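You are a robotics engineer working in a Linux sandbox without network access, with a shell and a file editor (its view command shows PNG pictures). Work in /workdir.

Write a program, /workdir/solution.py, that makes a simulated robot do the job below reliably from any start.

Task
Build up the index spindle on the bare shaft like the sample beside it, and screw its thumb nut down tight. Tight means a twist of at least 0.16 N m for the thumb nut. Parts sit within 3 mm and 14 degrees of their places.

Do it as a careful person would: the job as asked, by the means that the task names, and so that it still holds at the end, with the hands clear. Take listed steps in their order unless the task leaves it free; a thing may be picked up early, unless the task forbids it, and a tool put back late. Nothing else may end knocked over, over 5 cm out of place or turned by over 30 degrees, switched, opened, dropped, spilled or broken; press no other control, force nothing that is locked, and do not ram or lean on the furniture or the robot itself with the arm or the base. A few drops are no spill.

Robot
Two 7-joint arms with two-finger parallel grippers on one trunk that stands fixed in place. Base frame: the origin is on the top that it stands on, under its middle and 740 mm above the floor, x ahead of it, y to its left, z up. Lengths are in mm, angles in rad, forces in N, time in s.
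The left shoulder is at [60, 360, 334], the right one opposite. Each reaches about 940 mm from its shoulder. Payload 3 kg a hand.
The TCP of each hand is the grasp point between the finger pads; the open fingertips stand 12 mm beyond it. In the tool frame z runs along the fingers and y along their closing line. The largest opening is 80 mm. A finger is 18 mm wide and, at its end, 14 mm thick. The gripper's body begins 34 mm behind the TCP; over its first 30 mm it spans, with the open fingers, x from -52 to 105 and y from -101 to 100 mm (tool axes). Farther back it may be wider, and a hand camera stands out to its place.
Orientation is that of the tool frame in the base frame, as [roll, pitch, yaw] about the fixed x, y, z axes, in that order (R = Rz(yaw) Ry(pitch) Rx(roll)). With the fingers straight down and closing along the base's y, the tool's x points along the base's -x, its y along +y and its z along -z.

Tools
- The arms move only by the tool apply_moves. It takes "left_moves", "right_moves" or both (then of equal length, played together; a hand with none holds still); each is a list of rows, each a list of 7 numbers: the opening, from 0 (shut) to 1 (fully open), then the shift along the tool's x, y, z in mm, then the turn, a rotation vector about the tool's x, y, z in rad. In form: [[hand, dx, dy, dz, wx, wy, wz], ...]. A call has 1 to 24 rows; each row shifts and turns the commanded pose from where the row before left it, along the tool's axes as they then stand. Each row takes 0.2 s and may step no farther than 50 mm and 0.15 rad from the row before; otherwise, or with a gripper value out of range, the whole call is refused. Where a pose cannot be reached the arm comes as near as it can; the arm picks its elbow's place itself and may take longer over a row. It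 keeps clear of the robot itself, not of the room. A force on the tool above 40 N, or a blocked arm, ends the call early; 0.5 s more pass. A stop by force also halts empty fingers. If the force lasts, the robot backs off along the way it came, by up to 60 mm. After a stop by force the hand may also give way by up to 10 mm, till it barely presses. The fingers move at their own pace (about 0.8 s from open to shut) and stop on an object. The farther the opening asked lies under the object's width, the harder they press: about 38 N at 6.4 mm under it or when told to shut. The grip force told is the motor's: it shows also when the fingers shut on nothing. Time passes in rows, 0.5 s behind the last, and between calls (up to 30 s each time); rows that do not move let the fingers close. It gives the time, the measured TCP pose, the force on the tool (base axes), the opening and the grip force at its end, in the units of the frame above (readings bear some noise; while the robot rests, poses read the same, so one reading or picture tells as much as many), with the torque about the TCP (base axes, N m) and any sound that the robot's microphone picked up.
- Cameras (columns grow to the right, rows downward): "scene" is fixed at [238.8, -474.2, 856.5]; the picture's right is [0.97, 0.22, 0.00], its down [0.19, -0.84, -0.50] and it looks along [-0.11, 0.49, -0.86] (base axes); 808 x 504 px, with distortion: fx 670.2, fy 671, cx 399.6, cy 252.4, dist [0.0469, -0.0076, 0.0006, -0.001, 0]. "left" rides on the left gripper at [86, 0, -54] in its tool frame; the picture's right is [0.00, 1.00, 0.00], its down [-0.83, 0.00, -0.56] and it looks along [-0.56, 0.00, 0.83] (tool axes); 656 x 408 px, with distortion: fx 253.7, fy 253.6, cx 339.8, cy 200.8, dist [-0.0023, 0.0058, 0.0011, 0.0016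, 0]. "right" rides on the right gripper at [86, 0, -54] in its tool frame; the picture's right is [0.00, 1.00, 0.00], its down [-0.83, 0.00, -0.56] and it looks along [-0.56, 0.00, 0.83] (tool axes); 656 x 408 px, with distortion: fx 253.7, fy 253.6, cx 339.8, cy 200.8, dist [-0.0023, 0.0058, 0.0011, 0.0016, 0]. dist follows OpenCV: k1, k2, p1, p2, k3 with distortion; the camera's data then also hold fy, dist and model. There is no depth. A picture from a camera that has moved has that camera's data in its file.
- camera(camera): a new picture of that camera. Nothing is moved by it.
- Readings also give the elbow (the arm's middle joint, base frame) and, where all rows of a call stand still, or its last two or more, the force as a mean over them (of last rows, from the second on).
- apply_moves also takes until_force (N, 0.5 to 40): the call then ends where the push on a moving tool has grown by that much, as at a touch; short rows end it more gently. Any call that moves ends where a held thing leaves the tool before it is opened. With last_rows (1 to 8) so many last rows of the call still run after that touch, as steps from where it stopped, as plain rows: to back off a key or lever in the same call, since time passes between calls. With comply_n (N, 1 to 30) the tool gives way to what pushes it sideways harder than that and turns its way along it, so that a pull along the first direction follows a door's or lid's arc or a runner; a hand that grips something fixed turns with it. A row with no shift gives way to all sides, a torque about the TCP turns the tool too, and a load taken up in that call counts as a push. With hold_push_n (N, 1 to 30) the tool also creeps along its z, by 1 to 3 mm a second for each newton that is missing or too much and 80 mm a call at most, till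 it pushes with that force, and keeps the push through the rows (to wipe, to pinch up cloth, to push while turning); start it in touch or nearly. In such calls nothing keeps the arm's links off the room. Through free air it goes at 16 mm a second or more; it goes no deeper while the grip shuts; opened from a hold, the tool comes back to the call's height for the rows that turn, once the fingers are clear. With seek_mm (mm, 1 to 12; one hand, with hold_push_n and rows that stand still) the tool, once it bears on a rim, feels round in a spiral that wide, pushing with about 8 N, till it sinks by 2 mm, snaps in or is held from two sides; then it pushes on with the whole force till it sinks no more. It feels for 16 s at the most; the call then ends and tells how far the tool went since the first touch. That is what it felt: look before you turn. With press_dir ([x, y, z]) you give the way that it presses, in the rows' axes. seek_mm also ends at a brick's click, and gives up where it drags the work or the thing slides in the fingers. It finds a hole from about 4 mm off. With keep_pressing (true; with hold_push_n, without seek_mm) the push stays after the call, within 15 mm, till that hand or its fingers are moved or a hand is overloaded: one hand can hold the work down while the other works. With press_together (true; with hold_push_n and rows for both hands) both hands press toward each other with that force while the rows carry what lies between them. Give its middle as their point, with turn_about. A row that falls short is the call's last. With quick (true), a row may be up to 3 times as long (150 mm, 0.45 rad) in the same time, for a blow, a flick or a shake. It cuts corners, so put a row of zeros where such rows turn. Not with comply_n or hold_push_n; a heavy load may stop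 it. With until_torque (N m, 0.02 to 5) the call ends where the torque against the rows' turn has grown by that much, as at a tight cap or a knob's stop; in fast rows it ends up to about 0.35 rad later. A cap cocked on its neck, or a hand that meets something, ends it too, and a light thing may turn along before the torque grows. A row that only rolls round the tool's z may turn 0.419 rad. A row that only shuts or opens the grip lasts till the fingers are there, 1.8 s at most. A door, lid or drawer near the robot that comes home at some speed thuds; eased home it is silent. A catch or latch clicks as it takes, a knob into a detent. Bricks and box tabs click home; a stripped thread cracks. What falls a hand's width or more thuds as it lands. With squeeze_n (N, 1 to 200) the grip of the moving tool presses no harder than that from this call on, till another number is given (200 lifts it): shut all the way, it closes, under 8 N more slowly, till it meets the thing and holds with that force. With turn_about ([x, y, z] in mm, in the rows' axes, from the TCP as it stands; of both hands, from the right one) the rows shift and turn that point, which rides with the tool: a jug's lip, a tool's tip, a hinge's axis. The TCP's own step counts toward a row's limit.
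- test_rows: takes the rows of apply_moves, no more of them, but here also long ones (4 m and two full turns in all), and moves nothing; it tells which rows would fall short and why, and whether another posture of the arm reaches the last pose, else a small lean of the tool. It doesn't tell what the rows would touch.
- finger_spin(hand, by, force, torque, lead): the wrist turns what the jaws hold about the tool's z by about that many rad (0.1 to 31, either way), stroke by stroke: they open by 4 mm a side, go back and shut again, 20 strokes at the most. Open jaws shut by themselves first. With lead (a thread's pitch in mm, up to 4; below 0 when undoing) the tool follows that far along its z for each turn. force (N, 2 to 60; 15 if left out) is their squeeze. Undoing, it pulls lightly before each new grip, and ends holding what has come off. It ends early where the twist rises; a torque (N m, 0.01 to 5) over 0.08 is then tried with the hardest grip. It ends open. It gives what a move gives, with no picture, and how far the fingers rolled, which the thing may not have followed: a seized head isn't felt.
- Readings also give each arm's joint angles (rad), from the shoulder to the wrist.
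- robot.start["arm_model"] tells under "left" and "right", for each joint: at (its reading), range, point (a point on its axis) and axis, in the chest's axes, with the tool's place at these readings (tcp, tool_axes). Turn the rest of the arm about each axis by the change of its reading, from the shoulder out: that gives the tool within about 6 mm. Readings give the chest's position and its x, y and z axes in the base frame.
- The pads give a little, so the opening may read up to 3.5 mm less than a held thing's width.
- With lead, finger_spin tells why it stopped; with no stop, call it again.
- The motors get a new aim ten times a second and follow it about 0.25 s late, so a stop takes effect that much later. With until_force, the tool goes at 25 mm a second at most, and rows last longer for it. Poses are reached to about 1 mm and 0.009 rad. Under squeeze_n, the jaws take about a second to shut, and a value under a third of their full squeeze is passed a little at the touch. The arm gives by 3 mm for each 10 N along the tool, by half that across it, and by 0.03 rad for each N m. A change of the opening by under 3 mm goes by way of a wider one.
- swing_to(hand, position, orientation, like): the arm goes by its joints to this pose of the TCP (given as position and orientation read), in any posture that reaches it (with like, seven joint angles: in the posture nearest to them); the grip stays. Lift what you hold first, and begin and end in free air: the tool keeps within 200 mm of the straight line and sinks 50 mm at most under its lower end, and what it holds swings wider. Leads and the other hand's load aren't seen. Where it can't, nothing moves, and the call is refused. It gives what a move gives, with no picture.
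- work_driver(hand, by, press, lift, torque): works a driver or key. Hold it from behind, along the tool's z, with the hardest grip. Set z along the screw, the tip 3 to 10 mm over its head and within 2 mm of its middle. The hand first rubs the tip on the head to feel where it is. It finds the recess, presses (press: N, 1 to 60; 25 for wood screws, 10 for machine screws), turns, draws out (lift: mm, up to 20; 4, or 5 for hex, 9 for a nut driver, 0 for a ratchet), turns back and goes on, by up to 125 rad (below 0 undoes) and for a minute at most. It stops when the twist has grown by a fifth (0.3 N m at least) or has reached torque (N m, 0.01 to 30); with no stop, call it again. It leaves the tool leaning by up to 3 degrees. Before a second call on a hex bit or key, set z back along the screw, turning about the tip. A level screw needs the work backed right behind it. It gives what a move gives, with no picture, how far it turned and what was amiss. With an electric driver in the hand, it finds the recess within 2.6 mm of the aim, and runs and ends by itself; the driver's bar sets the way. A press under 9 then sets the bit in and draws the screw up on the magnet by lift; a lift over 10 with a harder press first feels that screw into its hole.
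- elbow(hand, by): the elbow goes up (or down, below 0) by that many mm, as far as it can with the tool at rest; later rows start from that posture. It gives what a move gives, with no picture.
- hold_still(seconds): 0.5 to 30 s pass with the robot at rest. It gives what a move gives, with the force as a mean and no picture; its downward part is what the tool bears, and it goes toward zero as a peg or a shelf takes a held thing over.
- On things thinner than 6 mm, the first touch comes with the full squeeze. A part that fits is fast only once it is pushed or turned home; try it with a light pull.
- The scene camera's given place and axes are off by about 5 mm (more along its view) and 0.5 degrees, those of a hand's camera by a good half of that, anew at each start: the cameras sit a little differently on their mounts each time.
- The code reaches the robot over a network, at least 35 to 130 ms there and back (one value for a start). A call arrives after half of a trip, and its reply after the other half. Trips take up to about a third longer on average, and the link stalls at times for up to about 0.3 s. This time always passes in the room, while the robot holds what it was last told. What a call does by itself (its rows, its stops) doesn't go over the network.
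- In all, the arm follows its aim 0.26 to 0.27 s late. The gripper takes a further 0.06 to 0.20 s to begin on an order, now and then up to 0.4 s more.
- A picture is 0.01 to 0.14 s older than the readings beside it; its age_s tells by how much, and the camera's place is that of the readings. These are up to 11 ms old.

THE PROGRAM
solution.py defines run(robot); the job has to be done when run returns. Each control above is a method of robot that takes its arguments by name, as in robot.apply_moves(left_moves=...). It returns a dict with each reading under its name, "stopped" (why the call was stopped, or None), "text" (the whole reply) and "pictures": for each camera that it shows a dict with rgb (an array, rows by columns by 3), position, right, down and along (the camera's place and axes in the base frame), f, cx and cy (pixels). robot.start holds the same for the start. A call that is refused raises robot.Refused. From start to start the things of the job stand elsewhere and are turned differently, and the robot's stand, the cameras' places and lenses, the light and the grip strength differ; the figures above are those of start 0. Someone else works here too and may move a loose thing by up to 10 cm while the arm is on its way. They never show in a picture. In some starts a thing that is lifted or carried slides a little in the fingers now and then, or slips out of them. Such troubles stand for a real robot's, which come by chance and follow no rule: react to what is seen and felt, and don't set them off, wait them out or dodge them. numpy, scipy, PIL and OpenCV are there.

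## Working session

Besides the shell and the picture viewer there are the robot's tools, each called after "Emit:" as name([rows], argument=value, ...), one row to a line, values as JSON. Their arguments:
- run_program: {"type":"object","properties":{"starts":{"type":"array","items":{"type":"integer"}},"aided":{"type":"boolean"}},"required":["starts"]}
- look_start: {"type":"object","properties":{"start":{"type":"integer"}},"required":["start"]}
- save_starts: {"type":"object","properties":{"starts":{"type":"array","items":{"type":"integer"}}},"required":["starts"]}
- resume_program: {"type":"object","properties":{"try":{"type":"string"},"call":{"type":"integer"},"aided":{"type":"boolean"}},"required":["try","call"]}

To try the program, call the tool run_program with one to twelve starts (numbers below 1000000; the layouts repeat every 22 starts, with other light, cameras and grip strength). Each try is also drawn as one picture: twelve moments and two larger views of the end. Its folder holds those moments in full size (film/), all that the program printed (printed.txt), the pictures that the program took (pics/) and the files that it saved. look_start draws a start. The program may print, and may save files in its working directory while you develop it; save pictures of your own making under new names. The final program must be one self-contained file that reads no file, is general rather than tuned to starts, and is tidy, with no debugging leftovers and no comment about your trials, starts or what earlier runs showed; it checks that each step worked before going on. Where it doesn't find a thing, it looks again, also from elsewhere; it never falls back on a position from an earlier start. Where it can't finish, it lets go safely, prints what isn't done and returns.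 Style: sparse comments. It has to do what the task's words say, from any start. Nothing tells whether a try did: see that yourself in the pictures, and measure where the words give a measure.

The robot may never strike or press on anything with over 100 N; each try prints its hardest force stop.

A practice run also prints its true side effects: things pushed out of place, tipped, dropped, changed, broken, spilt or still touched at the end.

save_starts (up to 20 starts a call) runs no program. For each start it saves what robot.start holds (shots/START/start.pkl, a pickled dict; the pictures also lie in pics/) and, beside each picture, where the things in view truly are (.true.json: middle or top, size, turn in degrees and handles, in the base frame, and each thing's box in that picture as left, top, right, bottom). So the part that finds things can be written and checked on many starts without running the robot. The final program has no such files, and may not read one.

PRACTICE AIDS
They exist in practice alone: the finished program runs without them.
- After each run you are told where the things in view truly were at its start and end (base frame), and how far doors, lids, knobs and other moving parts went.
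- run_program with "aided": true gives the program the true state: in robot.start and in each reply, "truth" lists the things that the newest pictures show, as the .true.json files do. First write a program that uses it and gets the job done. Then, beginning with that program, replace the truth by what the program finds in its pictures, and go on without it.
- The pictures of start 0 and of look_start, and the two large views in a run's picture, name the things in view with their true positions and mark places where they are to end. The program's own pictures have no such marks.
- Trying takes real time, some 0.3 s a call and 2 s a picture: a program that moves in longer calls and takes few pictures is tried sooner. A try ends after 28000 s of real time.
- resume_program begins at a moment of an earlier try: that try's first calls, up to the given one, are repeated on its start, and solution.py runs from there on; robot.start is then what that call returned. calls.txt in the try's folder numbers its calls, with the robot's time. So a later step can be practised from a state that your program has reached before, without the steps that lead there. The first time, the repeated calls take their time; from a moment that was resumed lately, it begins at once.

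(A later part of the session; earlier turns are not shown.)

```bash
cd /workdir/dev && ls -la && cat build.sh && wc -l s_*.py && cat s_plan.py
```

```text
total 420
drwxr-xr-x 3 agent agent  4096 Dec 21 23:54 .
drwxr-xr-x 7 agent agent  4096 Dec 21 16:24 ..
-rwxr-xr-x 1 agent agent   251 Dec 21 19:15 build.sh
-rw-r--r-- 1 agent agent   588 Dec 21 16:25 crop.py
-rw-r--r-- 1 agent agent  9231 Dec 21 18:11 d_job.py
-rw-r--r-- 1 agent agent  9039 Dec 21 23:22 d_log.py
-rw-r--r-- 1 agent agent  1161 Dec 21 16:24 e1.py
-rw-r--r-- 1 agent agent  1155 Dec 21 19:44 e10.py
-rw-r--r-- 1 agent agent   995 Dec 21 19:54 e11.py
-rw-r--r-- 1 agent agent   512 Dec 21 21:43 e12.py
-rw-r--r-- 1 agent agent  1648 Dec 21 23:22 e13.py
-rw-r--r-- 1 agent agent  1020 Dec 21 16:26 e2.py
-rw-r--r-- 1 agent agent   923 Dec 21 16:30 e3.py
-rw-r--r-- 1 agent agent  1144 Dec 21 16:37 e4.py
-rw-r--r-- 1 agent agent  2422 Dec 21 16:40 e5.py
-rw-r--r-- 1 agent agent  1593 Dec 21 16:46 e6.py
-rw-r--r-- 1 agent agent  1239 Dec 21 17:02 e7.py
-rw-r--r-- 1 agent agent   944 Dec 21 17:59 e8.py
-rw-r--r-- 1 agent agent  1713 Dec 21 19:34 e9.py
-rw-r--r-- 1 agent agent   314 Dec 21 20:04 ed.py
-rw-r--r-- 1 agent agent   951 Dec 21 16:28 kin0.py
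-rw-r--r-- 1 agent agent  5273 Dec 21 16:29 kin1.py
-rw-r--r-- 1 agent agent   204 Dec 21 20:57 lay.py
-rw-r--r-- 1 agent agent   496 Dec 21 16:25 mont.py
drwxr-xr-x 2 agent agent  4096 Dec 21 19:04 old
-rw-r--r-- 1 agent agent  1336 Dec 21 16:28 ov.py
-rw-r--r-- 1 agent agent  4932 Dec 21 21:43 s_arm.py
-rw-r--r-- 1 agent agent 11377 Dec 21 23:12 s_eye.py
-rw-r--r-- 1 agent agent 11673 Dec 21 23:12 s_job.py
-rw-r--r-- 1 agent agent 12669 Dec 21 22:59 s_kin.py
-rw-r--r-- 1 agent agent 22231 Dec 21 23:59 s_plan.py
-rw-r--r-- 1 agent agent  1252 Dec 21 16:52 s_reach.py
-rw-r--r-- 1 agent agent 18616 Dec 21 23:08 s_see.py
-rw-r--r-- 1 agent agent   485 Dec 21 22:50 t_blk.py
-rw-r--r-- 1 agent agent   433 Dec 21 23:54 t_h.py
-rw-r--r-- 1 agent agent   968 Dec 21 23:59 t_h2.py
-rw-r--r-- 1 agent agent   921 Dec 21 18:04 t_hard.py
-rw-r--r-- 1 agent agent   768 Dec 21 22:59 t_ov.py
-rw-r--r-- 1 agent agent   676 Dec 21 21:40 t_p2.py
-rw-r--r-- 1 agent agent   503 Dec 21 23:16 t_p3.py
-rw-r--r-- 1 agent agent   497 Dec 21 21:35 t_path.py
-rw-r--r-- 1 agent agent  1764 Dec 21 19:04 t_plan.py
-rw-r--r-- 1 agent agent  1655 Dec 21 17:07 t_probe.py
-rw-r--r-- 1 agent agent  1250 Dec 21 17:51 t_probe2.py
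-rw-r--r-- 1 agent agent  1402 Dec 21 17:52 t_probe3.py
-rw-r--r-- 1 agent agent  1671 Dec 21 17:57 t_probe4.py
-rw-r--r-- 1 agent agent  2234 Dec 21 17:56 t_probe5.py
-rw-r--r-- 1 agent agent   495 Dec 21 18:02 t_probe6.py
-rw-r--r-- 1 agent agent  1894 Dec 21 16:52 t_reach.py
-rw-r--r-- 1 agent agent  1188 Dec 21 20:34 t_ref.py
-rw-r--r-- 1 agent agent  1098 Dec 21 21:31 t_sp.py
-rw-r--r-- 1 agent agent   786 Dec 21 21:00 t_t2.py
-rw-r--r-- 1 agent agent  1028 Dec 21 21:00 t_t3.py
-rw-r--r-- 1 agent agent  1835 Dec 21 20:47 t_tight.py
-rw-r--r-- 1 agent agent  1929 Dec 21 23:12 t_tip.py
-rw-r--r-- 1 agent agent   426 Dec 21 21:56 t_tq.py
-rw-r--r-- 1 agent agent  1088 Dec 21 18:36 v1.py
-rw-r--r-- 1 agent agent  1493 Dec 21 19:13 v10.py
-rw-r--r-- 1 agent agent   624 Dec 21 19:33 v11.py
-rw-r--r-- 1 agent agent  1914 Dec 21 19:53 v12.py
-rw-r--r-- 1 agent agent  2424 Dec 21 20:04 v13.py
-rw-r--r-- 1 agent agent   897 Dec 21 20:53 v14.py
-rw-r--r-- 1 agent agent  1036 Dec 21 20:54 v15.py
-rw-r--r-- 1 agent agent   520 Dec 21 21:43 v16.py
-rw-r--r-- 1 agent agent   512 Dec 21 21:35 v17.py
-rw-r--r-- 1 agent agent   959 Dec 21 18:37 v2.py
-rw-r--r-- 1 agent agent  1646 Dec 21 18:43 v3.py
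-rw-r--r-- 1 agent agent  1886 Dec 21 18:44 v4.py
-rw-r--r-- 1 agent agent   560 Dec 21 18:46 v5.py
-rw-r--r-- 1 agent agent  1472 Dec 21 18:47 v6.py
-rw-r--r-- 1 agent agent  1892 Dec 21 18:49 v7.py
-rw-r--r-- 1 agent agent   766 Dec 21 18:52 v8.py
-rw-r--r-- 1 agent agent  1084 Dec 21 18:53 v9.py
-rw-r--r-- 1 agent agent  3004 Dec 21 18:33 v_cal.py
-rw-r--r-- 1 agent agent  1743 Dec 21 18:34 v_cal2.py
-rw-r--r-- 1 agent agent  1794 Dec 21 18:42 v_cal3.py
-rw-r--r-- 1 agent agent  2931 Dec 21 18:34 vlib.py
-rw-r--r-- 1 agent agent  1248 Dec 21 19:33 vn.py
-rw-r--r-- 1 agent agent  3199 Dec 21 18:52 vt.py
-rw-r--r-- 1 agent agent  3668 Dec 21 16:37 x2.py
-rw-r--r-- 1 agent agent  2133 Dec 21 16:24 xlib.py
#!/bin/bash
# build.sh [extra files]: no argument = final program
cd /workdir/dev; cat s_kin.py s_see.py s_plan.py s_arm.py s_eye.py s_job.py "$@" > ../solution.py; python -c "import ast;ast.parse(open('../solution.py').read())"; wc -l ../solution.py
  106 s_arm.py
  208 s_eye.py
  244 s_job.py
  288 s_kin.py
  432 s_plan.py
   25 s_reach.py
  331 s_see.py
 1634 total


def trace(poses, step=20.0, turn=0.12):
    """Evenly spaced poses along the straight legs between the given ones."""
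    out = [poses[0]]
    for (a, A), (b, B) in zip(poses, poses[1:]):
        w = rotvec(A.T @ B)
        n = int(max(np.linalg.norm(b - a) / step, np.linalg.norm(w) / turn)) + 1
        out += [(a + (b - a) * t, A @ turned(w * t)) for t in np.arange(1, n + 1) / n]
    return out


def plain_postures(hand, p, R):
    """Solutions that don't twist the upper arm or the wrist round or reach behind the post, thinned out."""
    q = postures(hand, p, R, 0.017)
    elbow, wrist = (forward(hand, q)[1][j] * (1, SIDE[hand], 1) for j in (2, 4))
    in_front = (wrist[:, 1] > 0) | (np.cross(elbow, wrist)[:, 2] < 0)
    q = q[in_front & (abs(q[:, 2]) < 2.4) & (abs(q[:, 4]) < 2.1) & (q[:, 0] > -1.0) & (limit_room(q) > 0.04)]
    return q[np.unique(np.round(q[:, [0, 2, 4]] / 0.2), axis=0, return_index=True)[1]]


def twist(q):
    return np.maximum(abs(q[:, 2]) - 1.2, 0) + np.maximum(abs(q[:, 4]) - 1.0, 0)


def is_parked(q):
    return joint_distance(q, PARK) < 200


AMPLE = 20.0


def rate(space, poses, q=None, merit=AMPLE, least=1.0):
    """Follows the poses from the postures q (by default from all). Gives the first and last joints and
    the merit, about the least room in mm, which is -inf for the postures that don't come up to `least`."""
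    poses = trace(poses)
    hand_room = space.hand_room(*map(np.array, zip(*poses))).min()
    if q is None:
        q = plain_postures(space.hand, *poses[0]) if 2 * hand_room >= least else np.empty((0, 7))
    first, q = q, q.copy()
    merit = np.minimum(merit, np.full(len(q), 2 * hand_room))
    for pose in poses:
        merit[merit < least] = -np.inf
        alive = np.isfinite(merit)
        if not alive.any():
            break
        j = follow(space.hand, q[alive], *pose, 2)
        pace, q[alive] = abs(j - q[alive]).max(1), j
        merit[alive] = np.minimum.reduce([merit[alive], space.arm_room(j), 140 * limit_room(j) - 3, 22 - 6 * twist(j), 30 - 60 * pace])
    return first, q, np.where(merit < least, -np.inf, merit)


# ---------------------------------------------------------------- the things

TIP, SHOULDER_TOP, COLLAR_TOP = 112.0, 97.0, 36.0
BASE_HALF, BASE_TOP = (40.0, 50.0), 20.0
HOVER, CARRY = 50.0, TIP + 14
PALM_LIMIT = TIP - 29
LABEL = np.array(list(product((39.0, 43.0), (-47.0, 47.0), (0.0, 32.0))))  # on the sample's base
PITCH, NUT_OPENING, STROKE = 1.25, 42.0, 2.4


@dataclass(eq=False)
class Part:
    name: str
    colour: str
    shape: Shape
    tips: float  # how far the fingertips stay above the underside
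    steady: float = 0.85  # the lean from which it falls upright
    reversible: bool = False
    seat: float = 0.0
    pose: tuple = None  # at the middle of the underside; None while it isn't known where the part is
    fitted: bool = False
    set_downs: int = 0
    failed: tuple = ()  # the places, hands and tool axes with which it couldn't be taken
    doubted: bool = False

    @property
    def centre(self):
        return self.pose[0] + self.pose[1][:, 2] * self.shape.height / 2

    @property
    def upright(self):
        return self.pose[1][2, 2] > 0.99

    @property
    def flat(self):
        return np.arctan2(self.pose[1][1, 0], self.pose[1][0, 0])

    def cloud(self, pose=None):
        at, R = pose or self.pose
        return at + self.shape.cloud @ R.T

    def rule_out(self, plan):
        self.failed += ((self.centre, plan.hand, plan.grasp.axes),)

    def has_failed(self, hand, grasp):
        return any(hand == h and np.trace(R.T @ grasp.axes) > 2.9 and np.linalg.norm(at - self.centre) < 10 for at, h, R in self.failed)

    def seated(self, plate):
        return np.array([*plate[:2], self.seat]), rot(2, plate[2])

    def posts(self, pose=None):
        at, R = pose or self.pose
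        if R[2, 2] > 0.99:
            sectors = [(r, min(spread, np.pi / 2), top) for r, _, top, spread in self.shape.solids]
            return [(*(at - r * np.cos(spread) * R[:, 0])[:2], r * np.sin(spread), at[2] + top + 1) for r, spread, top in sectors]
        cloud = self.cloud(pose)
        middle = (cloud.min(0) + cloud.max(0))[:2] / 2
        return [(*middle, np.linalg.norm(cloud[:, :2] - middle, axis=1).max(), cloud[:, 2].max())]


def spindle_parts():
    whole = np.pi
    return [Part("pulley", "grey", Shape([(19.2, 0, 20, whole)], 6.2, 4.8, waist=1.8), 7.0, reversible=True),
            Part("disc", "grey", Shape([(12, 0, 13.8, whole), (27.5, 0, 1.6, whole)], 6.2, 4.8, (19.5, 25, 1.15)), 4.5, steady=1.25),
            Part("spacer", "blue", Shape([(11.1, 0, 14, whole)], 6.25), 3.0, reversible=True),
            Part("flag", "red", Shape([(12, 0, 13.8, whole), (27.8, 0, 1.5, whole / 3)], 6.2, 4.8), 4.5),
            Part("thumb nut", "yellow", Shape([(13.95, 4, 14, whole), (8, 0, 4, whole)], 4.35), 3.0)]


def stack(parts):
    """Gives the parts their seats on the shaft in this order, from the bottom up."""
    for n, part in enumerate(parts):
        part.seat = COLLAR_TOP + sum(round(below.shape.height) for below in parts[:n])
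    return list(parts)


def backed(pose, by=HOVER):
    return pose[0] - by * pose[1][:, 2], pose[1]


def at_height(pose, z):
    return np.array([*pose[0][:2], z]), pose[1]


def yaw_of(R):
    return np.arctan2(-R[0, 1], R[1, 1])


@dataclass(eq=False)
class Grasp:
    axes: np.ndarray
    offset: np.ndarray  # of the TCP from the part's centre
    width: float
    slant: float = 1.0  # the way in: 0 from straight above, 1 along the fingers

    @classmethod
    def upright(cls, part, R, shift=0.0, rise=0.0, slant=1.0):
        offset = shift * R[:, 0] - 6 * R[:, 2]
        offset[2] = part.tips + rise - part.shape.height / 2 - 12 * R[2, 2] + 9 * abs(R[2, 0])
        return cls(R, offset, 2 * part.shape.solids[0][0], slant)

    @classmethod
    def tipped(cls, part, R, across, deep):
        """A grasp with about the axes R that closes along the part's axis or square to it, on whatever lies between."""
        along = (R[:, 1] @ part.pose[1][:, 2]) * part.pose[1][:, 2]
        closing = along if along @ along > 0.5 else R[:, 1] - along
        side = np.cross(closing, R[:, 2])
        R = np.stack([v / np.linalg.norm(v) for v in (side, closing, np.cross(side, closing))], 1)
        y = cls(R, -R @ (across, 0, deep), 0).between_fingers(part)[1]
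        return cls(R, -R @ (across, -(y.min() + y.max()) / 2, deep), np.ptp(y))

    @property
    def opening(self):
        return self.width + 16

    @property
    def pitch(self):
        return np.arcsin(self.axes[2, 0])

    def way_out(self, part):
        """The poses at the part, hovering over it and at carrying height."""
        p, R = part.centre + self.offset, self.axes
        out = -R[:, 2] * [self.slant, self.slant, 1]
        hover = p + HOVER * out / np.linalg.norm(out), R
        hang = p[2] - part.pose[0][2] if part.upright else 40
        return [(p, R), hover, at_height(hover, max(CARRY + hang, hover[0][2]))]

    def held(self, part):
        return relative((part.centre + self.offset, self.axes), part.pose)

    def between_fingers(self, part):
        """The tool coordinates of those points of the part that the closing fingers may meet."""
        at, R = self.held(part)
        points = at[:, None] + R @ part.shape.skin.T
        return points[:, (abs(points[0]) < 10.3) & (points[2] < 13.3)]

    def bite(self, part):
        """How far within the pads' rims the part is touched from both sides."""
        x, y, z = self.between_fingers(part)
        near, far = y < y.min() + 0.1, y > y.max() - 0.1
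        facing = (np.hypot(x[near, None] - x[far], z[near, None] - z[far]) < 2).any(1)
        return np.max(8.5 - np.maximum(abs(x), abs(z - 3.5))[near][facing], initial=-2) if z.min() > -30 else -2

    def tip_height(self, part):
        R = self.axes
        return (part.centre + self.offset)[2] + 12 * R[2, 2] - 9 * abs(R[2, 0]) - (self.width / 2 + 22) * abs(R[2, 1])

    def following(self, part, before):
        """This grasp for a part that was thought to lie at another pose; None if the two differ much."""
        old, new = before[1][:, 2], part.pose[1][:, 2]
        shift = np.linalg.norm(part.centre - before[0] - old * part.shape.height / 2)
        new = new * (np.sign(old @ new) if part.reversible else 1)
        tilt = turned(np.cross(old, new))
        return Grasp(tilt @ self.axes, tilt @ self.offset, self.width, self.slant) if shift < 15 and old @ new > 0.98 else None


def righting(part, held):
    """The tool's pitch that sets a held part down best, and how far from its aim the part then leans.
    A narrow part that is upside down is first only laid on its side."""
    axis = held[1][:, 2]
    wanted = (np.arctan2(axis[0], -axis[2]) + 1.15) % (np.pi if part.reversible else 2 * np.pi) - 1.15
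    if part.pose[1][2, 2] < -0.9 and part.steady < 1:
        return wanted - 1.52, np.pi * (wanted > 2.9)
    pitch = np.clip(wanted, -0.55, np.clip(wanted - part.steady + 0.35, 0.8, 1.42))
    return pitch, abs(wanted - pitch) if abs(axis[1]) < 0.5 else np.pi


def rest_height(part, held, R):
    """The TCP's height at which a held part touches the bench, and the least that the hand needs."""
    return -(part.cloud(held) @ R[2]).min(), 3 + (HAND_BODY[:, 3] - HAND_BODY[:, :3] @ R[2]).max()


@dataclass
class Plan:
    merit: float
    hand: str
    grasp: Grasp
    direct: bool  # to the shaft, or else to a spot on the bench where it can be taken anew
    joints: np.ndarray  # at carrying height over the part
    over: tuple
    down: tuple


class Bench:
    """What is known of the work place, and the ways that follow from it."""

    def __init__(self, wall):
        self.parts, self.wall = stack(spindle_parts()), wall
        self.rng = np.random.default_rng(0)
        self.spindle = self.sample = None  # x, y and the way that the shaft's flat faces

    def things(self, without=None, shaft=True):
        if self.spindle is None:
            return [(200, 0, 0, TIP + 10, (250, 450))]
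        (x, y, yaw), (u, v, way) = self.spindle, self.sample
        things = [(x, y, 0, BASE_TOP + 1, BASE_HALF, yaw), (x, y, 18, COLLAR_TOP), (u, v, 1, BASE_TOP + 4, BASE_HALF, way)]
        things += [(*placed(LABEL, self.sample).mean(0)[:2], 0, LABEL[-1, 2], np.ptp(LABEL[:, :2], axis=0) / 2, way)]
        things += [(*screw[:2], 3.5, screw[2]) for screw in placed(SCREWS, self.spindle)] + [(x, y, 6, TIP)] * shaft
        things += [(*axis, r + 2.5, top + 2) for part in self.parts for *axis, r, top in part.posts(part.seated(self.sample))]
        return things + [post for part in self.parts if part.pose and part is not without for post in part.posts()]

    def move_spindle(self, place):
        """Enters the spindle's place, taking along what is on it."""
        old, new = ((np.array([x, y, 0]), rot(2, flat)) for x, y, flat in (self.spindle, place))
        for part in self.parts:
            if part.pose and self.on_shaft(part):
                part.pose = compose(new, relative(old, part.pose))
        self.spindle = place

    def space(self, hand, opening, without=None, shaft=True):
        return Space(hand, PARK, self.wall, self.things(without, shaft), opening)

    def on_shaft(self, part):
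        return np.linalg.norm(part.pose[0][:2] - self.spindle[:2]) < 10

    def is_home(self, part):
        """Whether the part is on its seat; the nut only has to rest on its thread."""
        top = TIP - 3 if part.seat > SHOULDER_TOP else part.seat + 2.5
        return self.on_shaft(part) and part.upright and part.seat - 4 < part.pose[0][2] < top

    def levels(self, spot):
        """The heights on which a part may rest round this spot."""
        return [0.0] + [BASE_TOP for x, y, yaw in (self.spindle, self.sample) if to_post(spot, x, y, 0, TIP, BASE_HALF, yaw) < 15]

    def has_room(self, part, pose):
        """Whether a loose part could lie at this pose."""
        cloud = part.cloud(pose)
        solids = FEET[:1] + [(x, y, 70, z) for x, y, z in SHOULDER.values()]
        solids += [post for x, y, yaw in (self.spindle, self.sample) for post in ((x, y, 0, BASE_TOP, BASE_HALF, yaw), (x, y, 18, COLLAR_TOP))]
        borne = cloud[:, 2].min() < 5 or len(self.levels(cloud.mean(0))) > 1
        return borne and cloud[:, 0].max() < self.wall + 12 and min(to_post(cloud, *solid).min() for solid in solids) > -6

    def lookalikes(self, part):
        """Point clouds of the other things that may have the part's colour."""
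        drums = [(0, 0, 53, 0, 66)] + [(*plate[:2], *size) for plate in (self.spindle, self.sample)
                                       for size in ((20, BASE_TOP, COLLAR_TOP), (8, COLLAR_TOP, TIP))]
        angles = np.arange(12) * np.pi / 6
        clouds = [np.vstack([ring(r, z, angles) for z in heights]) + (x, y, 0) for x, y, r, *heights in drums]
        clouds += [placed(LABEL, self.sample)] + [other.cloud(other.seated(self.sample)) for other in self.parts]
        return clouds + [other.cloud() for other in self.parts if other.fitted or other.pose and other is not part and other.colour == part.colour]

    def free_spots(self, part):
        """A few clear places in the open part of the bench between the spindle and the wall, the best first."""
        middle = np.array([(self.spindle[0] + self.wall) / 2 - 20, 0, 0])
        spots = middle + np.mgrid[-80:41:20, -200:201:20, :1].reshape(3, -1).T
        clear = np.minimum.reduce([to_post(spots, *thing) for thing in self.things(part)])
        cost = np.linalg.norm(spots - middle, axis=1) + 8 * np.maximum((70 if part.upright else 100) - clear, 0)
        cost += 8 * np.maximum(125 - np.linalg.norm(spots[:, :2] - self.spindle[:2], axis=1), 0)
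        chosen = []
        for k in np.argsort(cost):
            if len(chosen) < 5 and clear[k] > 45 and all(np.linalg.norm(spots[k] - spot) > 55 for spot in chosen):
                chosen.append(spots[k])
        return chosen

    def onto_shaft(self, part, held, flat):
        """The tool's poses over the shaft and at its lowest, for the held part upright and facing `flat`."""
        R = rot(2, flat) @ held[1].T
        pose = (*self.spindle[:2], 0) - R @ held[0], R
        return at_height(pose, pose[0][2] + CARRY), at_height(pose, max(pose[0][2] + part.seat, PALM_LIMIT))

    def endings(self, part, grasp, direct):
        """The ways (over, down) in which a part taken with this grasp may be brought to its goal."""
        held, yaw = grasp.held(part), yaw_of(grasp.axes)
        needed = [self.spindle[2] - part.flat] if part.shape.keyed and part.upright else []
        if direct:
            return [self.onto_shaft(part, held, part.flat + turn) for turn in needed or (0.0, 1.4, -1.4)]
        pitch, left = righting(part, held)
        turns = needed + [0.0, 0.7, -0.7, 1.4, -1.4] + ([] if part.upright else [2.1, -2.1, 2.8, -2.8])
        if left >= part.steady:
            pitch, turns = grasp.pitch, self.rng.permutation(turns[1:])
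        heights = grasp.way_out(part)[2][0][2], max(rest_height(part, held, tool_axes(yaw, pitch)))
        return [[(spot + z * UP, tool_axes(yaw + turn, pitch)) for z in heights] for spot, turn in product(self.free_spots(part), turns)]

    def ways(self, part, hand, grasp, direct, least, q=None):
        """The plans for taking the part with this grasp, from above or from the hovering postures q."""
        space = self.space(hand, grasp.opening, part, shaft=not self.on_shaft(part))
        at, hover, up = grasp.way_out(part)
        first, last, merit = rate(space, [up] * (q is None) + [hover, at, hover, up], q, least=least)
        if not np.isfinite(merit).any():
            return
        ending = self.space(hand, grasp.opening, part, shaft=not direct)
        for over, down in self.endings(part, grasp, direct):
            if 2 * ending.hand_room(*down) < least:
                continue
            _, joints, total = rate(space, [up, over], last, merit, least)
            total = rate(ending, [over, down, backed(down)], joints, total, least)[2]
            for k in np.flatnonzero(np.isfinite(total)):
                yield Plan(total[k], hand, grasp, direct, first[k], over, down)
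            least = max(least, total.max() + 1.5)
            if least > merit.max():
                return

    def usual_grasps(self, part, joints):
        """(cost, hand, grasp, direct) for an upright part."""
        options, on_shaft = [], self.on_shaft(part)
        pitches = (0.0,) if on_shaft else (0.0, 0.25, -0.25, 0.5, -0.45)
        for hand, pitch, yaw in product(HANDS, pitches, np.radians(np.arange(0, 360, 10))):
            grasp = Grasp.upright(part, tool_axes(yaw, pitch))
            cost = 20 * abs(pitch) + 3 * is_parked(joints[hand]) - 0.2 * np.trace(tool_pose(hand, joints[hand])[1].T @ grasp.axes)
            options.append((cost + 10 + 8 * part.set_downs, hand, grasp, False))
            if 0 <= pitch < 0.3 and not on_shaft:
                options.append((cost, hand, grasp, True))
        return options

    def hand_room(self, part, grasps):
        """For many grasps, the hand's room at the part and on its way up."""
        space = self.space("right", max(grasp.opening for grasp in grasps), part)
        room = np.array([2 * grasp.tip_height(part) - 3 for grasp in grasps])
        for leg in range(3):
            hopeful = np.flatnonzero(room > -3)
            for chunk in np.array_split(hopeful, len(hopeful) // 500 + 1) if len(hopeful) else ():
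                poses = zip(*(grasps[k].way_out(part)[leg] for k in chunk))
                room[chunk] = np.minimum(room[chunk], space.hand_room(*map(np.array, poses)))
        return room

    def breed(self, part, make, low, high, drawback=lambda grasp: 0.0):
        """Options with the best grasp of each direction, bred from random ones. `make` takes the tool's
        axes and more numbers, which lie between low and high."""
        low, high = np.array([-np.pi, -0.6, *low]), np.array([np.pi, 1.0, *high])
        draws = self.rng.uniform(low, high, (2000, len(low)))
        for spread in (0.25, 0.15, 0.08, 0.04, 0):
            grasps = [make(tool_axes(*draw[:2]), *draw[2:]) for draw in draws]
            room, bite = self.hand_room(part, grasps), np.array([grasp.bite(part) for grasp in grasps])
            costs = 6 * np.maximum(3 - bite, 0) + 6 * np.maximum(1 - room, 0) - 0.7 * bite - 2 * np.minimum(room, 5)
            costs += [drawback(grasp) for grasp in grasps]
            order, directions = np.argsort(costs), np.round([(yaw_of(grasp.axes), grasp.pitch) for grasp in grasps] / np.array(0.15))
            kept = order[np.sort(np.unique(directions[order], axis=0, return_index=True)[1])[:120]]
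            steps = self.rng.normal(size=(8 * len(kept), len(low))) * spread * np.r_[0.4, 0.4, (high - low)[2:]]
            draws = np.vstack([draws[kept], np.clip(np.repeat(draws[kept], 8, 0) + steps, low, high)])
        return [(costs[k], hand, grasps[k], False) for k in kept if room[k] > 0.5 and bite[k] > 2.3 for hand in HANDS]

    def tight_grasps(self, part):
        """Options for an upright part in a narrow place."""
        return self.breed(part, partial(Grasp.upright, part), [-5, 0, 0], [5, 6, 2])

    def tipped_grasps(self, part, rights):
        """Options for a part that isn't upright: those from which it can be righted, or those that only move it."""
        def drawback(grasp):
            pitch, left = righting(part, grasp.held(part))
            touch, needed = rest_height(part, grasp.held(part), tool_axes(0, pitch))
            falling = 30 * max(left - part.steady + 0.3, 0) + 3 * left + 0.3 * max(needed - touch, 0)
            return 40 * abs(grasp.axes[2, 1]) + 3 * abs(grasp.pitch) + rights * falling

        options = self.breed(part, partial(Grasp.tipped, part), [-8, 0], [8, 14], drawback)
        return [(cost, hand, grasp, direct) for cost, hand, grasp, direct in options
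                if abs(grasp.axes[2, 1]) < 0.15 and (righting(part, grasp.held(part))[1] < part.steady) == rights]

    def choose(self, part, joints, options, enough):
        """The plan with the best merit for its cost; the search ends once no more than `enough` can be won."""
        best, best_score = None, -np.inf
        for cost, hand, grasp, direct in sorted(options, key=lambda option: option[0]):
            least = max(1.0, best_score + cost + 1.5)
            if least > enough:
                break
            if not part.has_failed(hand, grasp):
                for plan in self.ways(part, hand, grasp, direct, least):
                    score = plan.merit - cost - 0.0005 * joint_distance(plan.joints, joints[hand])
                    if score > best_score:
                        best, best_score = plan, score
        return best

    def plan(self, part, joints):
        """A good way to take the part, near the arms' present joints if possible, or None."""
        if not part.upright:
            return (self.choose(part, joints, self.tipped_grasps(part, True), 6)
                    or self.choose(part, joints, self.tipped_grasps(part, False), 6))
        plans = [self.choose(part, joints, self.usual_grasps(part, joints), AMPLE)]
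        if not (plans[0] and plans[0].merit > 6 or self.on_shaft(part)):
            plans.append(self.choose(part, joints, self.tight_grasps(part), 9))
        return max(filter(None, plans), key=lambda plan: plan.merit, default=None)

    def spinning_postures(self, spot, joints):
        """Hands and joints for hovering over the nut, to go down round it and roll back by a stroke; the best first."""
        options = []
        for hand, yaw in product(HANDS, np.arange(12) * np.pi / 6):
            poses = [(spot + z * UP, tool_axes(yaw + share * STROKE)) for z, share in ((50, 0), (0, 0), (0, 0.5), (0, 1))]
            q, _, merit = rate(self.space(hand, NUT_OPENING, self.parts[-1], shaft=False), poses)
            costs = 6 * abs(q[:, 2]) + 20 * q[:, 3] + 3 * is_parked(joints[hand]) - 3 * np.cos(yaw + STROKE / 2) - merit
            options += [(costs[k], hand, q[k]) for k in np.argsort(costs)[:1] if merit[k] > 0]
        return [option[1:] for option in sorted(options, key=lambda option: option[0])]
```

```bash
cd /workdir/dev && cat s_job.py
```

```text
# ---------------------------------------------------------------- the job

TWIST = 0.23
NUDGES = [(0, 0, 0), (0, 0, 0), (0, 0, 0.1), (0, 0, -0.1), (1.2, 0, 0), (-1.2, 0, 0), (0, 1.2, 0), (0, -1.2, 0),
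          (0, 0, 0.2), (0, 0, -0.2), (2.5, 0, 0), (-2.5, 0, 0), (0, 2.5, 0), (0, -2.5, 0)]


class Slipped(Exception):
    """The part has left the fingers."""


class Job:
    def __init__(self, robot):
        self.bench = Bench(wall=max(robot.start[f"{hand}_position"][0] for hand in HANDS) + 30)
        self.arms = Arms(robot, self.bench)
        self.eyes = Eyes(self.arms, self.bench)
        self.tight = False

    def build(self):
        self.eyes.survey()
        for part in self.bench.parts:
            self.fit(part)
        self.tighten(self.bench.parts[-1])

    def fit(self, part):
        """Brings a part onto the shaft, whatever happens to it on the way."""
        for _ in range(16):
            if part.pose is None:
                self.eyes.find(part, self.arms.hand)
            if self.bench.is_home(part):
                part.fitted = True
                return
            plan = self.approach(part)
            held = plan and self.take(part, plan)
            if held:
                try:
                    self.deliver(part, plan, held)
                except Slipped:
                    self.let_go(plan.hand, plan.grasp.opening)
                    part.pose = None
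        raise Stuck(f"the {part.name} didn't get onto the shaft")

    def approach(self, part):
        """Brings a hand over the part. Gives the plan that suits what is seen from there, if there is one."""
        arms, bench, eyes = self.arms, self.bench, self.eyes
        plan = bench.plan(part, {hand: arms.joints(hand) for hand in HANDS})
        if plan is None:
            if not part.failed and part.doubted:
                raise Stuck(f"the {part.name} lies where neither hand can take it")
            part.pose, part.failed, part.doubted = None, (), True
            return None
        hand, before = plan.hand, part.pose
        if hand not in eyes.calibrated:
            eyes.calibrate(hand)
        arms.make_way(hand)
        arms.grip(hand, plan.grasp.opening)
        if not (arms.travel(hand, plan.joints) and arms.move(hand, plan.grasp.way_out(part)[1])):
            return part.rule_out(plan)
        view = eyes.look(hand)
        for other in bench.parts:
            if other is not part and not other.fitted:
                eyes.notice(other, [view])
        if not (eyes.notice_on_shaft(part, view) if bench.on_shaft(part) else eyes.notice(part, [view], True)):
            part.rule_out(plan)
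            part.pose = None
            return None
        grasp = plan.grasp.following(part, before)
        if grasp is None:
            return None
        ways = bench.ways(part, hand, grasp, plan.direct, np.clip(plan.merit - 6, 1, 8), arms.joints(hand)[None])
        return max(ways, key=lambda way: way.merit, default=None) or part.rule_out(plan)

    def take(self, part, plan):
        """Grips the part. Gives its pose in the tool's frame, or None with the hand back above it."""
        arms, hand, grasp = self.arms, plan.hand, plan.grasp
        at, hover, up = grasp.way_out(part)
        if not arms.can_follow(hand, [hover, at, hover, up, plan.over, plan.down]):
            return part.rule_out(plan)
        if arms.move(hand, hover) and arms.move(hand, (0.5 * (at[0] + hover[0]), at[1])) and arms.move(hand, at, 3, until_force=8):
            if abs(arms.grip(hand, 0) + 1.3 - grasp.width) < 3:
                return self.eyes.in_grip(part, self.eyes.look(hand)) if plan.direct else grasp.held(part)
            arms.grip(hand, grasp.opening)
        arms.move(hand, hover)
        return part.rule_out(plan)

    def carry(self, hand, pose, step=20.0, **options):
        """A move with a part in the hand."""
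        width = self.arms.read(hand, "grip_width")
        arrived = self.arms.move(hand, pose, step, **options)
        if "left the tool" in (self.arms.readings["stopped"] or "") or self.arms.read(hand, "grip_width") < min(width - 5, 15):
            raise Slipped
        return arrived

    def deliver(self, part, plan, held):
        """Takes the gripped part to its goal, or else back to where it was."""
        hand, start, in_sight = plan.hand, plan.grasp.way_out(part), True
        way, passed = [*start[1:], plan.over], start[:1]
        while way and self.carry(hand, way[0]):
            passed.append(way.pop(0))
        if not (way or plan.direct):
            part.set_downs += 1
            return self.set_down(part, plan, held, plan.down)
        if not way:
            view = self.eyes.look(hand)
            held = self.eyes.in_hand(part, view, held)
            in_sight = self.eyes.check_spindle(view)
            if in_sight and (self.start_nut if part is self.bench.parts[-1] else self.thread)(part, hand, held):
                self.let_go(hand, plan.grasp.opening)
                return self.eyes.inspect(part, hand)
            self.carry(hand, at_height(self.arms.pose(hand), plan.over[0][2]), 8)
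        for pose in passed[:0:-1]:
            self.carry(hand, pose)
        part.rule_out(plan)
        self.set_down(part, plan, held, start[0])
        if not in_sight:
            self.eyes.find_spindle(hand)

    def set_down(self, part, plan, held, down):
        arms, hand = self.arms, plan.hand
        self.carry(hand, at_height(down, down[0][2] + 12), until_force=10)
        self.carry(hand, at_height(down, down[0][2] - 1.5), 1.3, until_force=4)
        part.pose = compose(arms.pose(hand), held)
        arms.grip(hand, plan.grasp.opening)
        arms.move(hand, backed(arms.pose(hand)), 15)
        if not self.eyes.notice(part, [self.eyes.look(hand)], True):
            part.pose = None

    def lower(self, part, hand, held, start, end, nudge=(0, 0, 0)):
        """Takes the held part down the shaft between two heights; gives the height that its underside gets to."""
        axis = compose(self.arms.pose(hand), held)[1][:, 0]
        flat = self.bench.spindle[2] + nudge[2] if part.shape.keyed else np.arctan2(axis[1], axis[0])
        p, R = self.bench.onto_shaft(part, held, flat)[0]
        p = p + R @ (*nudge[:2], 0) - CARRY * UP
        # The flat leaves the thread less room on its side of the bore.
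        aside = ring(0.8 * part.shape.keyed * (start > TIP), 0, flat)
        self.carry(hand, at_height(self.arms.pose(hand), p[2] + start))
        self.carry(hand, (p + aside + start * UP, R))
        self.carry(hand, (p + end * UP, R), 1.2, until_force=8)
        return compose(self.arms.pose(hand), held)[0][2]

    def thread(self, part, hand, held):
        """Slides a sleeve over the shaft's shoulder, trying round where it catches; false if it doesn't go on."""
        height = TIP
        for nudge in NUDGES:
            height = self.lower(part, hand, held, height + 3, SHOULDER_TOP - 9, nudge)
            if height < SHOULDER_TOP - 5:
                pose = self.arms.pose(hand)
                self.carry(hand, at_height(pose, max(pose[0][2] - height + part.seat + 1, PALM_LIMIT)), 2.5, until_force=10)
                return True
        return False

    def start_nut(self, nut, hand, held):
        """Sets the nut on the start of its thread; false if it doesn't go on."""
        for _ in range(3):
            if self.lower(nut, hand, held, TIP + 3, TIP - 7.5) > TIP - 4:
                self.arms.call("apply_moves", **{f"{hand}_moves": [[0] * 7] * 2}, hold_push_n=8, seek_mm=4,
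                               press_dir=(-self.arms.pose(hand)[1][2]).tolist())
            if compose(self.arms.pose(hand), held)[0][2] < TIP - 4:
                return True
        return False

    def let_go(self, hand, opening):
        """Opens the hand and takes it up clear of the shaft."""
        self.arms.grip(hand, opening)
        clear = backed(self.arms.pose(hand), 20)
        self.arms.move(hand, clear, 10)
        self.arms.move(hand, at_height(clear, max(clear[0][2], TIP + 45)))

    def tighten(self, nut):
        """Spins the nut down to its seat and then pulls it tight."""
        if not any(self.work_nut(nut, self.spin) and self.work_nut(nut, self.pull_tight) for _ in range(5)):
            raise Stuck("the thumb nut didn't come tight")
        self.tight = True

    def work_nut(self, nut, action):
        """Does something with a hand round the nut; true if that went well and the nut then shows on its seat."""
        hand = self.reach_nut(nut)
        done = action(hand, nut)
        self.let_go(hand, NUT_OPENING)
        if not self.eyes.inspect(nut, hand):
            nut.fitted = False
            self.fit(nut)
        return done and nut.pose[0][2] < nut.seat + 2

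    def reach_nut(self, nut):
        """Puts an open hand round the nut, upright and with room to roll."""
        arms, bench = self.arms, self.bench
        lift = (nut.pose[0][2] + 15) * UP
        for hand, q in bench.spinning_postures((*bench.spindle[:2], 0) + lift, {hand: arms.joints(hand) for hand in HANDS})[:8]:
            if hand not in self.eyes.calibrated:
                self.eyes.calibrate(hand)
            arms.make_way(hand)
            arms.grip(hand, NUT_OPENING)
            at = (*bench.spindle[:2], 0) + lift, tool_pose(hand, q)[1]
            if arms.travel(hand, q) and arms.can_follow(hand, [at, (at[0], at[1] @ rot(2, -STROKE))]):
                if arms.move(hand, backed(at, 20)) and arms.move(hand, at, 3, until_force=8):
                    return hand
                self.let_go(hand, NUT_OPENING)
        raise Stuck("no hand got round the thumb nut")

    def spin(self, hand, nut):
        """Spins the nut on, stroke by stroke and with a light grip; true once it bears."""
        arms, lead = self.arms, PITCH * STROKE / (2 * np.pi)
        for _ in range(int((nut.pose[0][2] - nut.seat) / lead) + 7):
            if not arms.roll(hand, -STROKE, 0.41):
                break
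            arms.grip(hand, 0, squeeze=12)
            if not arms.roll(hand, STROKE, 0.31, lead, until_torque=0.08):
                return True
            arms.grip(hand, NUT_OPENING)
        return False

    def pull_tight(self, hand, nut):
        """Turns the nut in small steps till the twist is reached, pressing down so that the base stays put."""
        arms, twists = self.arms, []
        arms.roll(hand, -STROKE / 2, 0.41)
        arms.grip(hand, 0)
        while len(twists) < 20 and sum(twists[-3:]) < 3 * TWIST:
            arms.roll(hand, 0.036, 0.02, sink=0 if twists else 2.5)
            twists.append(arms.read(hand, "torque")[2])
        return sum(twists[-3:]) > 3 * 0.87 * TWIST

    def withdraw(self):
        """Sets down what may still be held and leaves the hand open, well above the work."""
        arms, hand = self.arms, self.arms.hand
        if arms.opening[hand] == 0 and arms.read(hand, "grip_width") > 5:
            arms.move(hand, at_height(arms.pose(hand), 15), 5, until_force=5)
        self.let_go(hand, max(arms.opening[hand], arms.read(hand, "grip_width") + 16 * (arms.opening[hand] == 0)))
        arms.move(hand, at_height(arms.pose(hand), max(arms.pose(hand)[0][2], 220)))


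def run(robot):
    job = Job(robot)
    try:
        job.build()
    except (Stuck, robot.Refused) as trouble:
        print(f"Stopped: {trouble}.")
    with suppress(robot.Refused):
        job.withdraw()
    undone = [f"the {part.name} isn't on the shaft" for part in job.bench.parts if not part.fitted]
    undone += ["the thumb nut isn't tight"] * (not job.tight)
    print(f"Not done: {', '.join(undone)}." if undone else "The spindle is built and its thumb nut is tight.")
```

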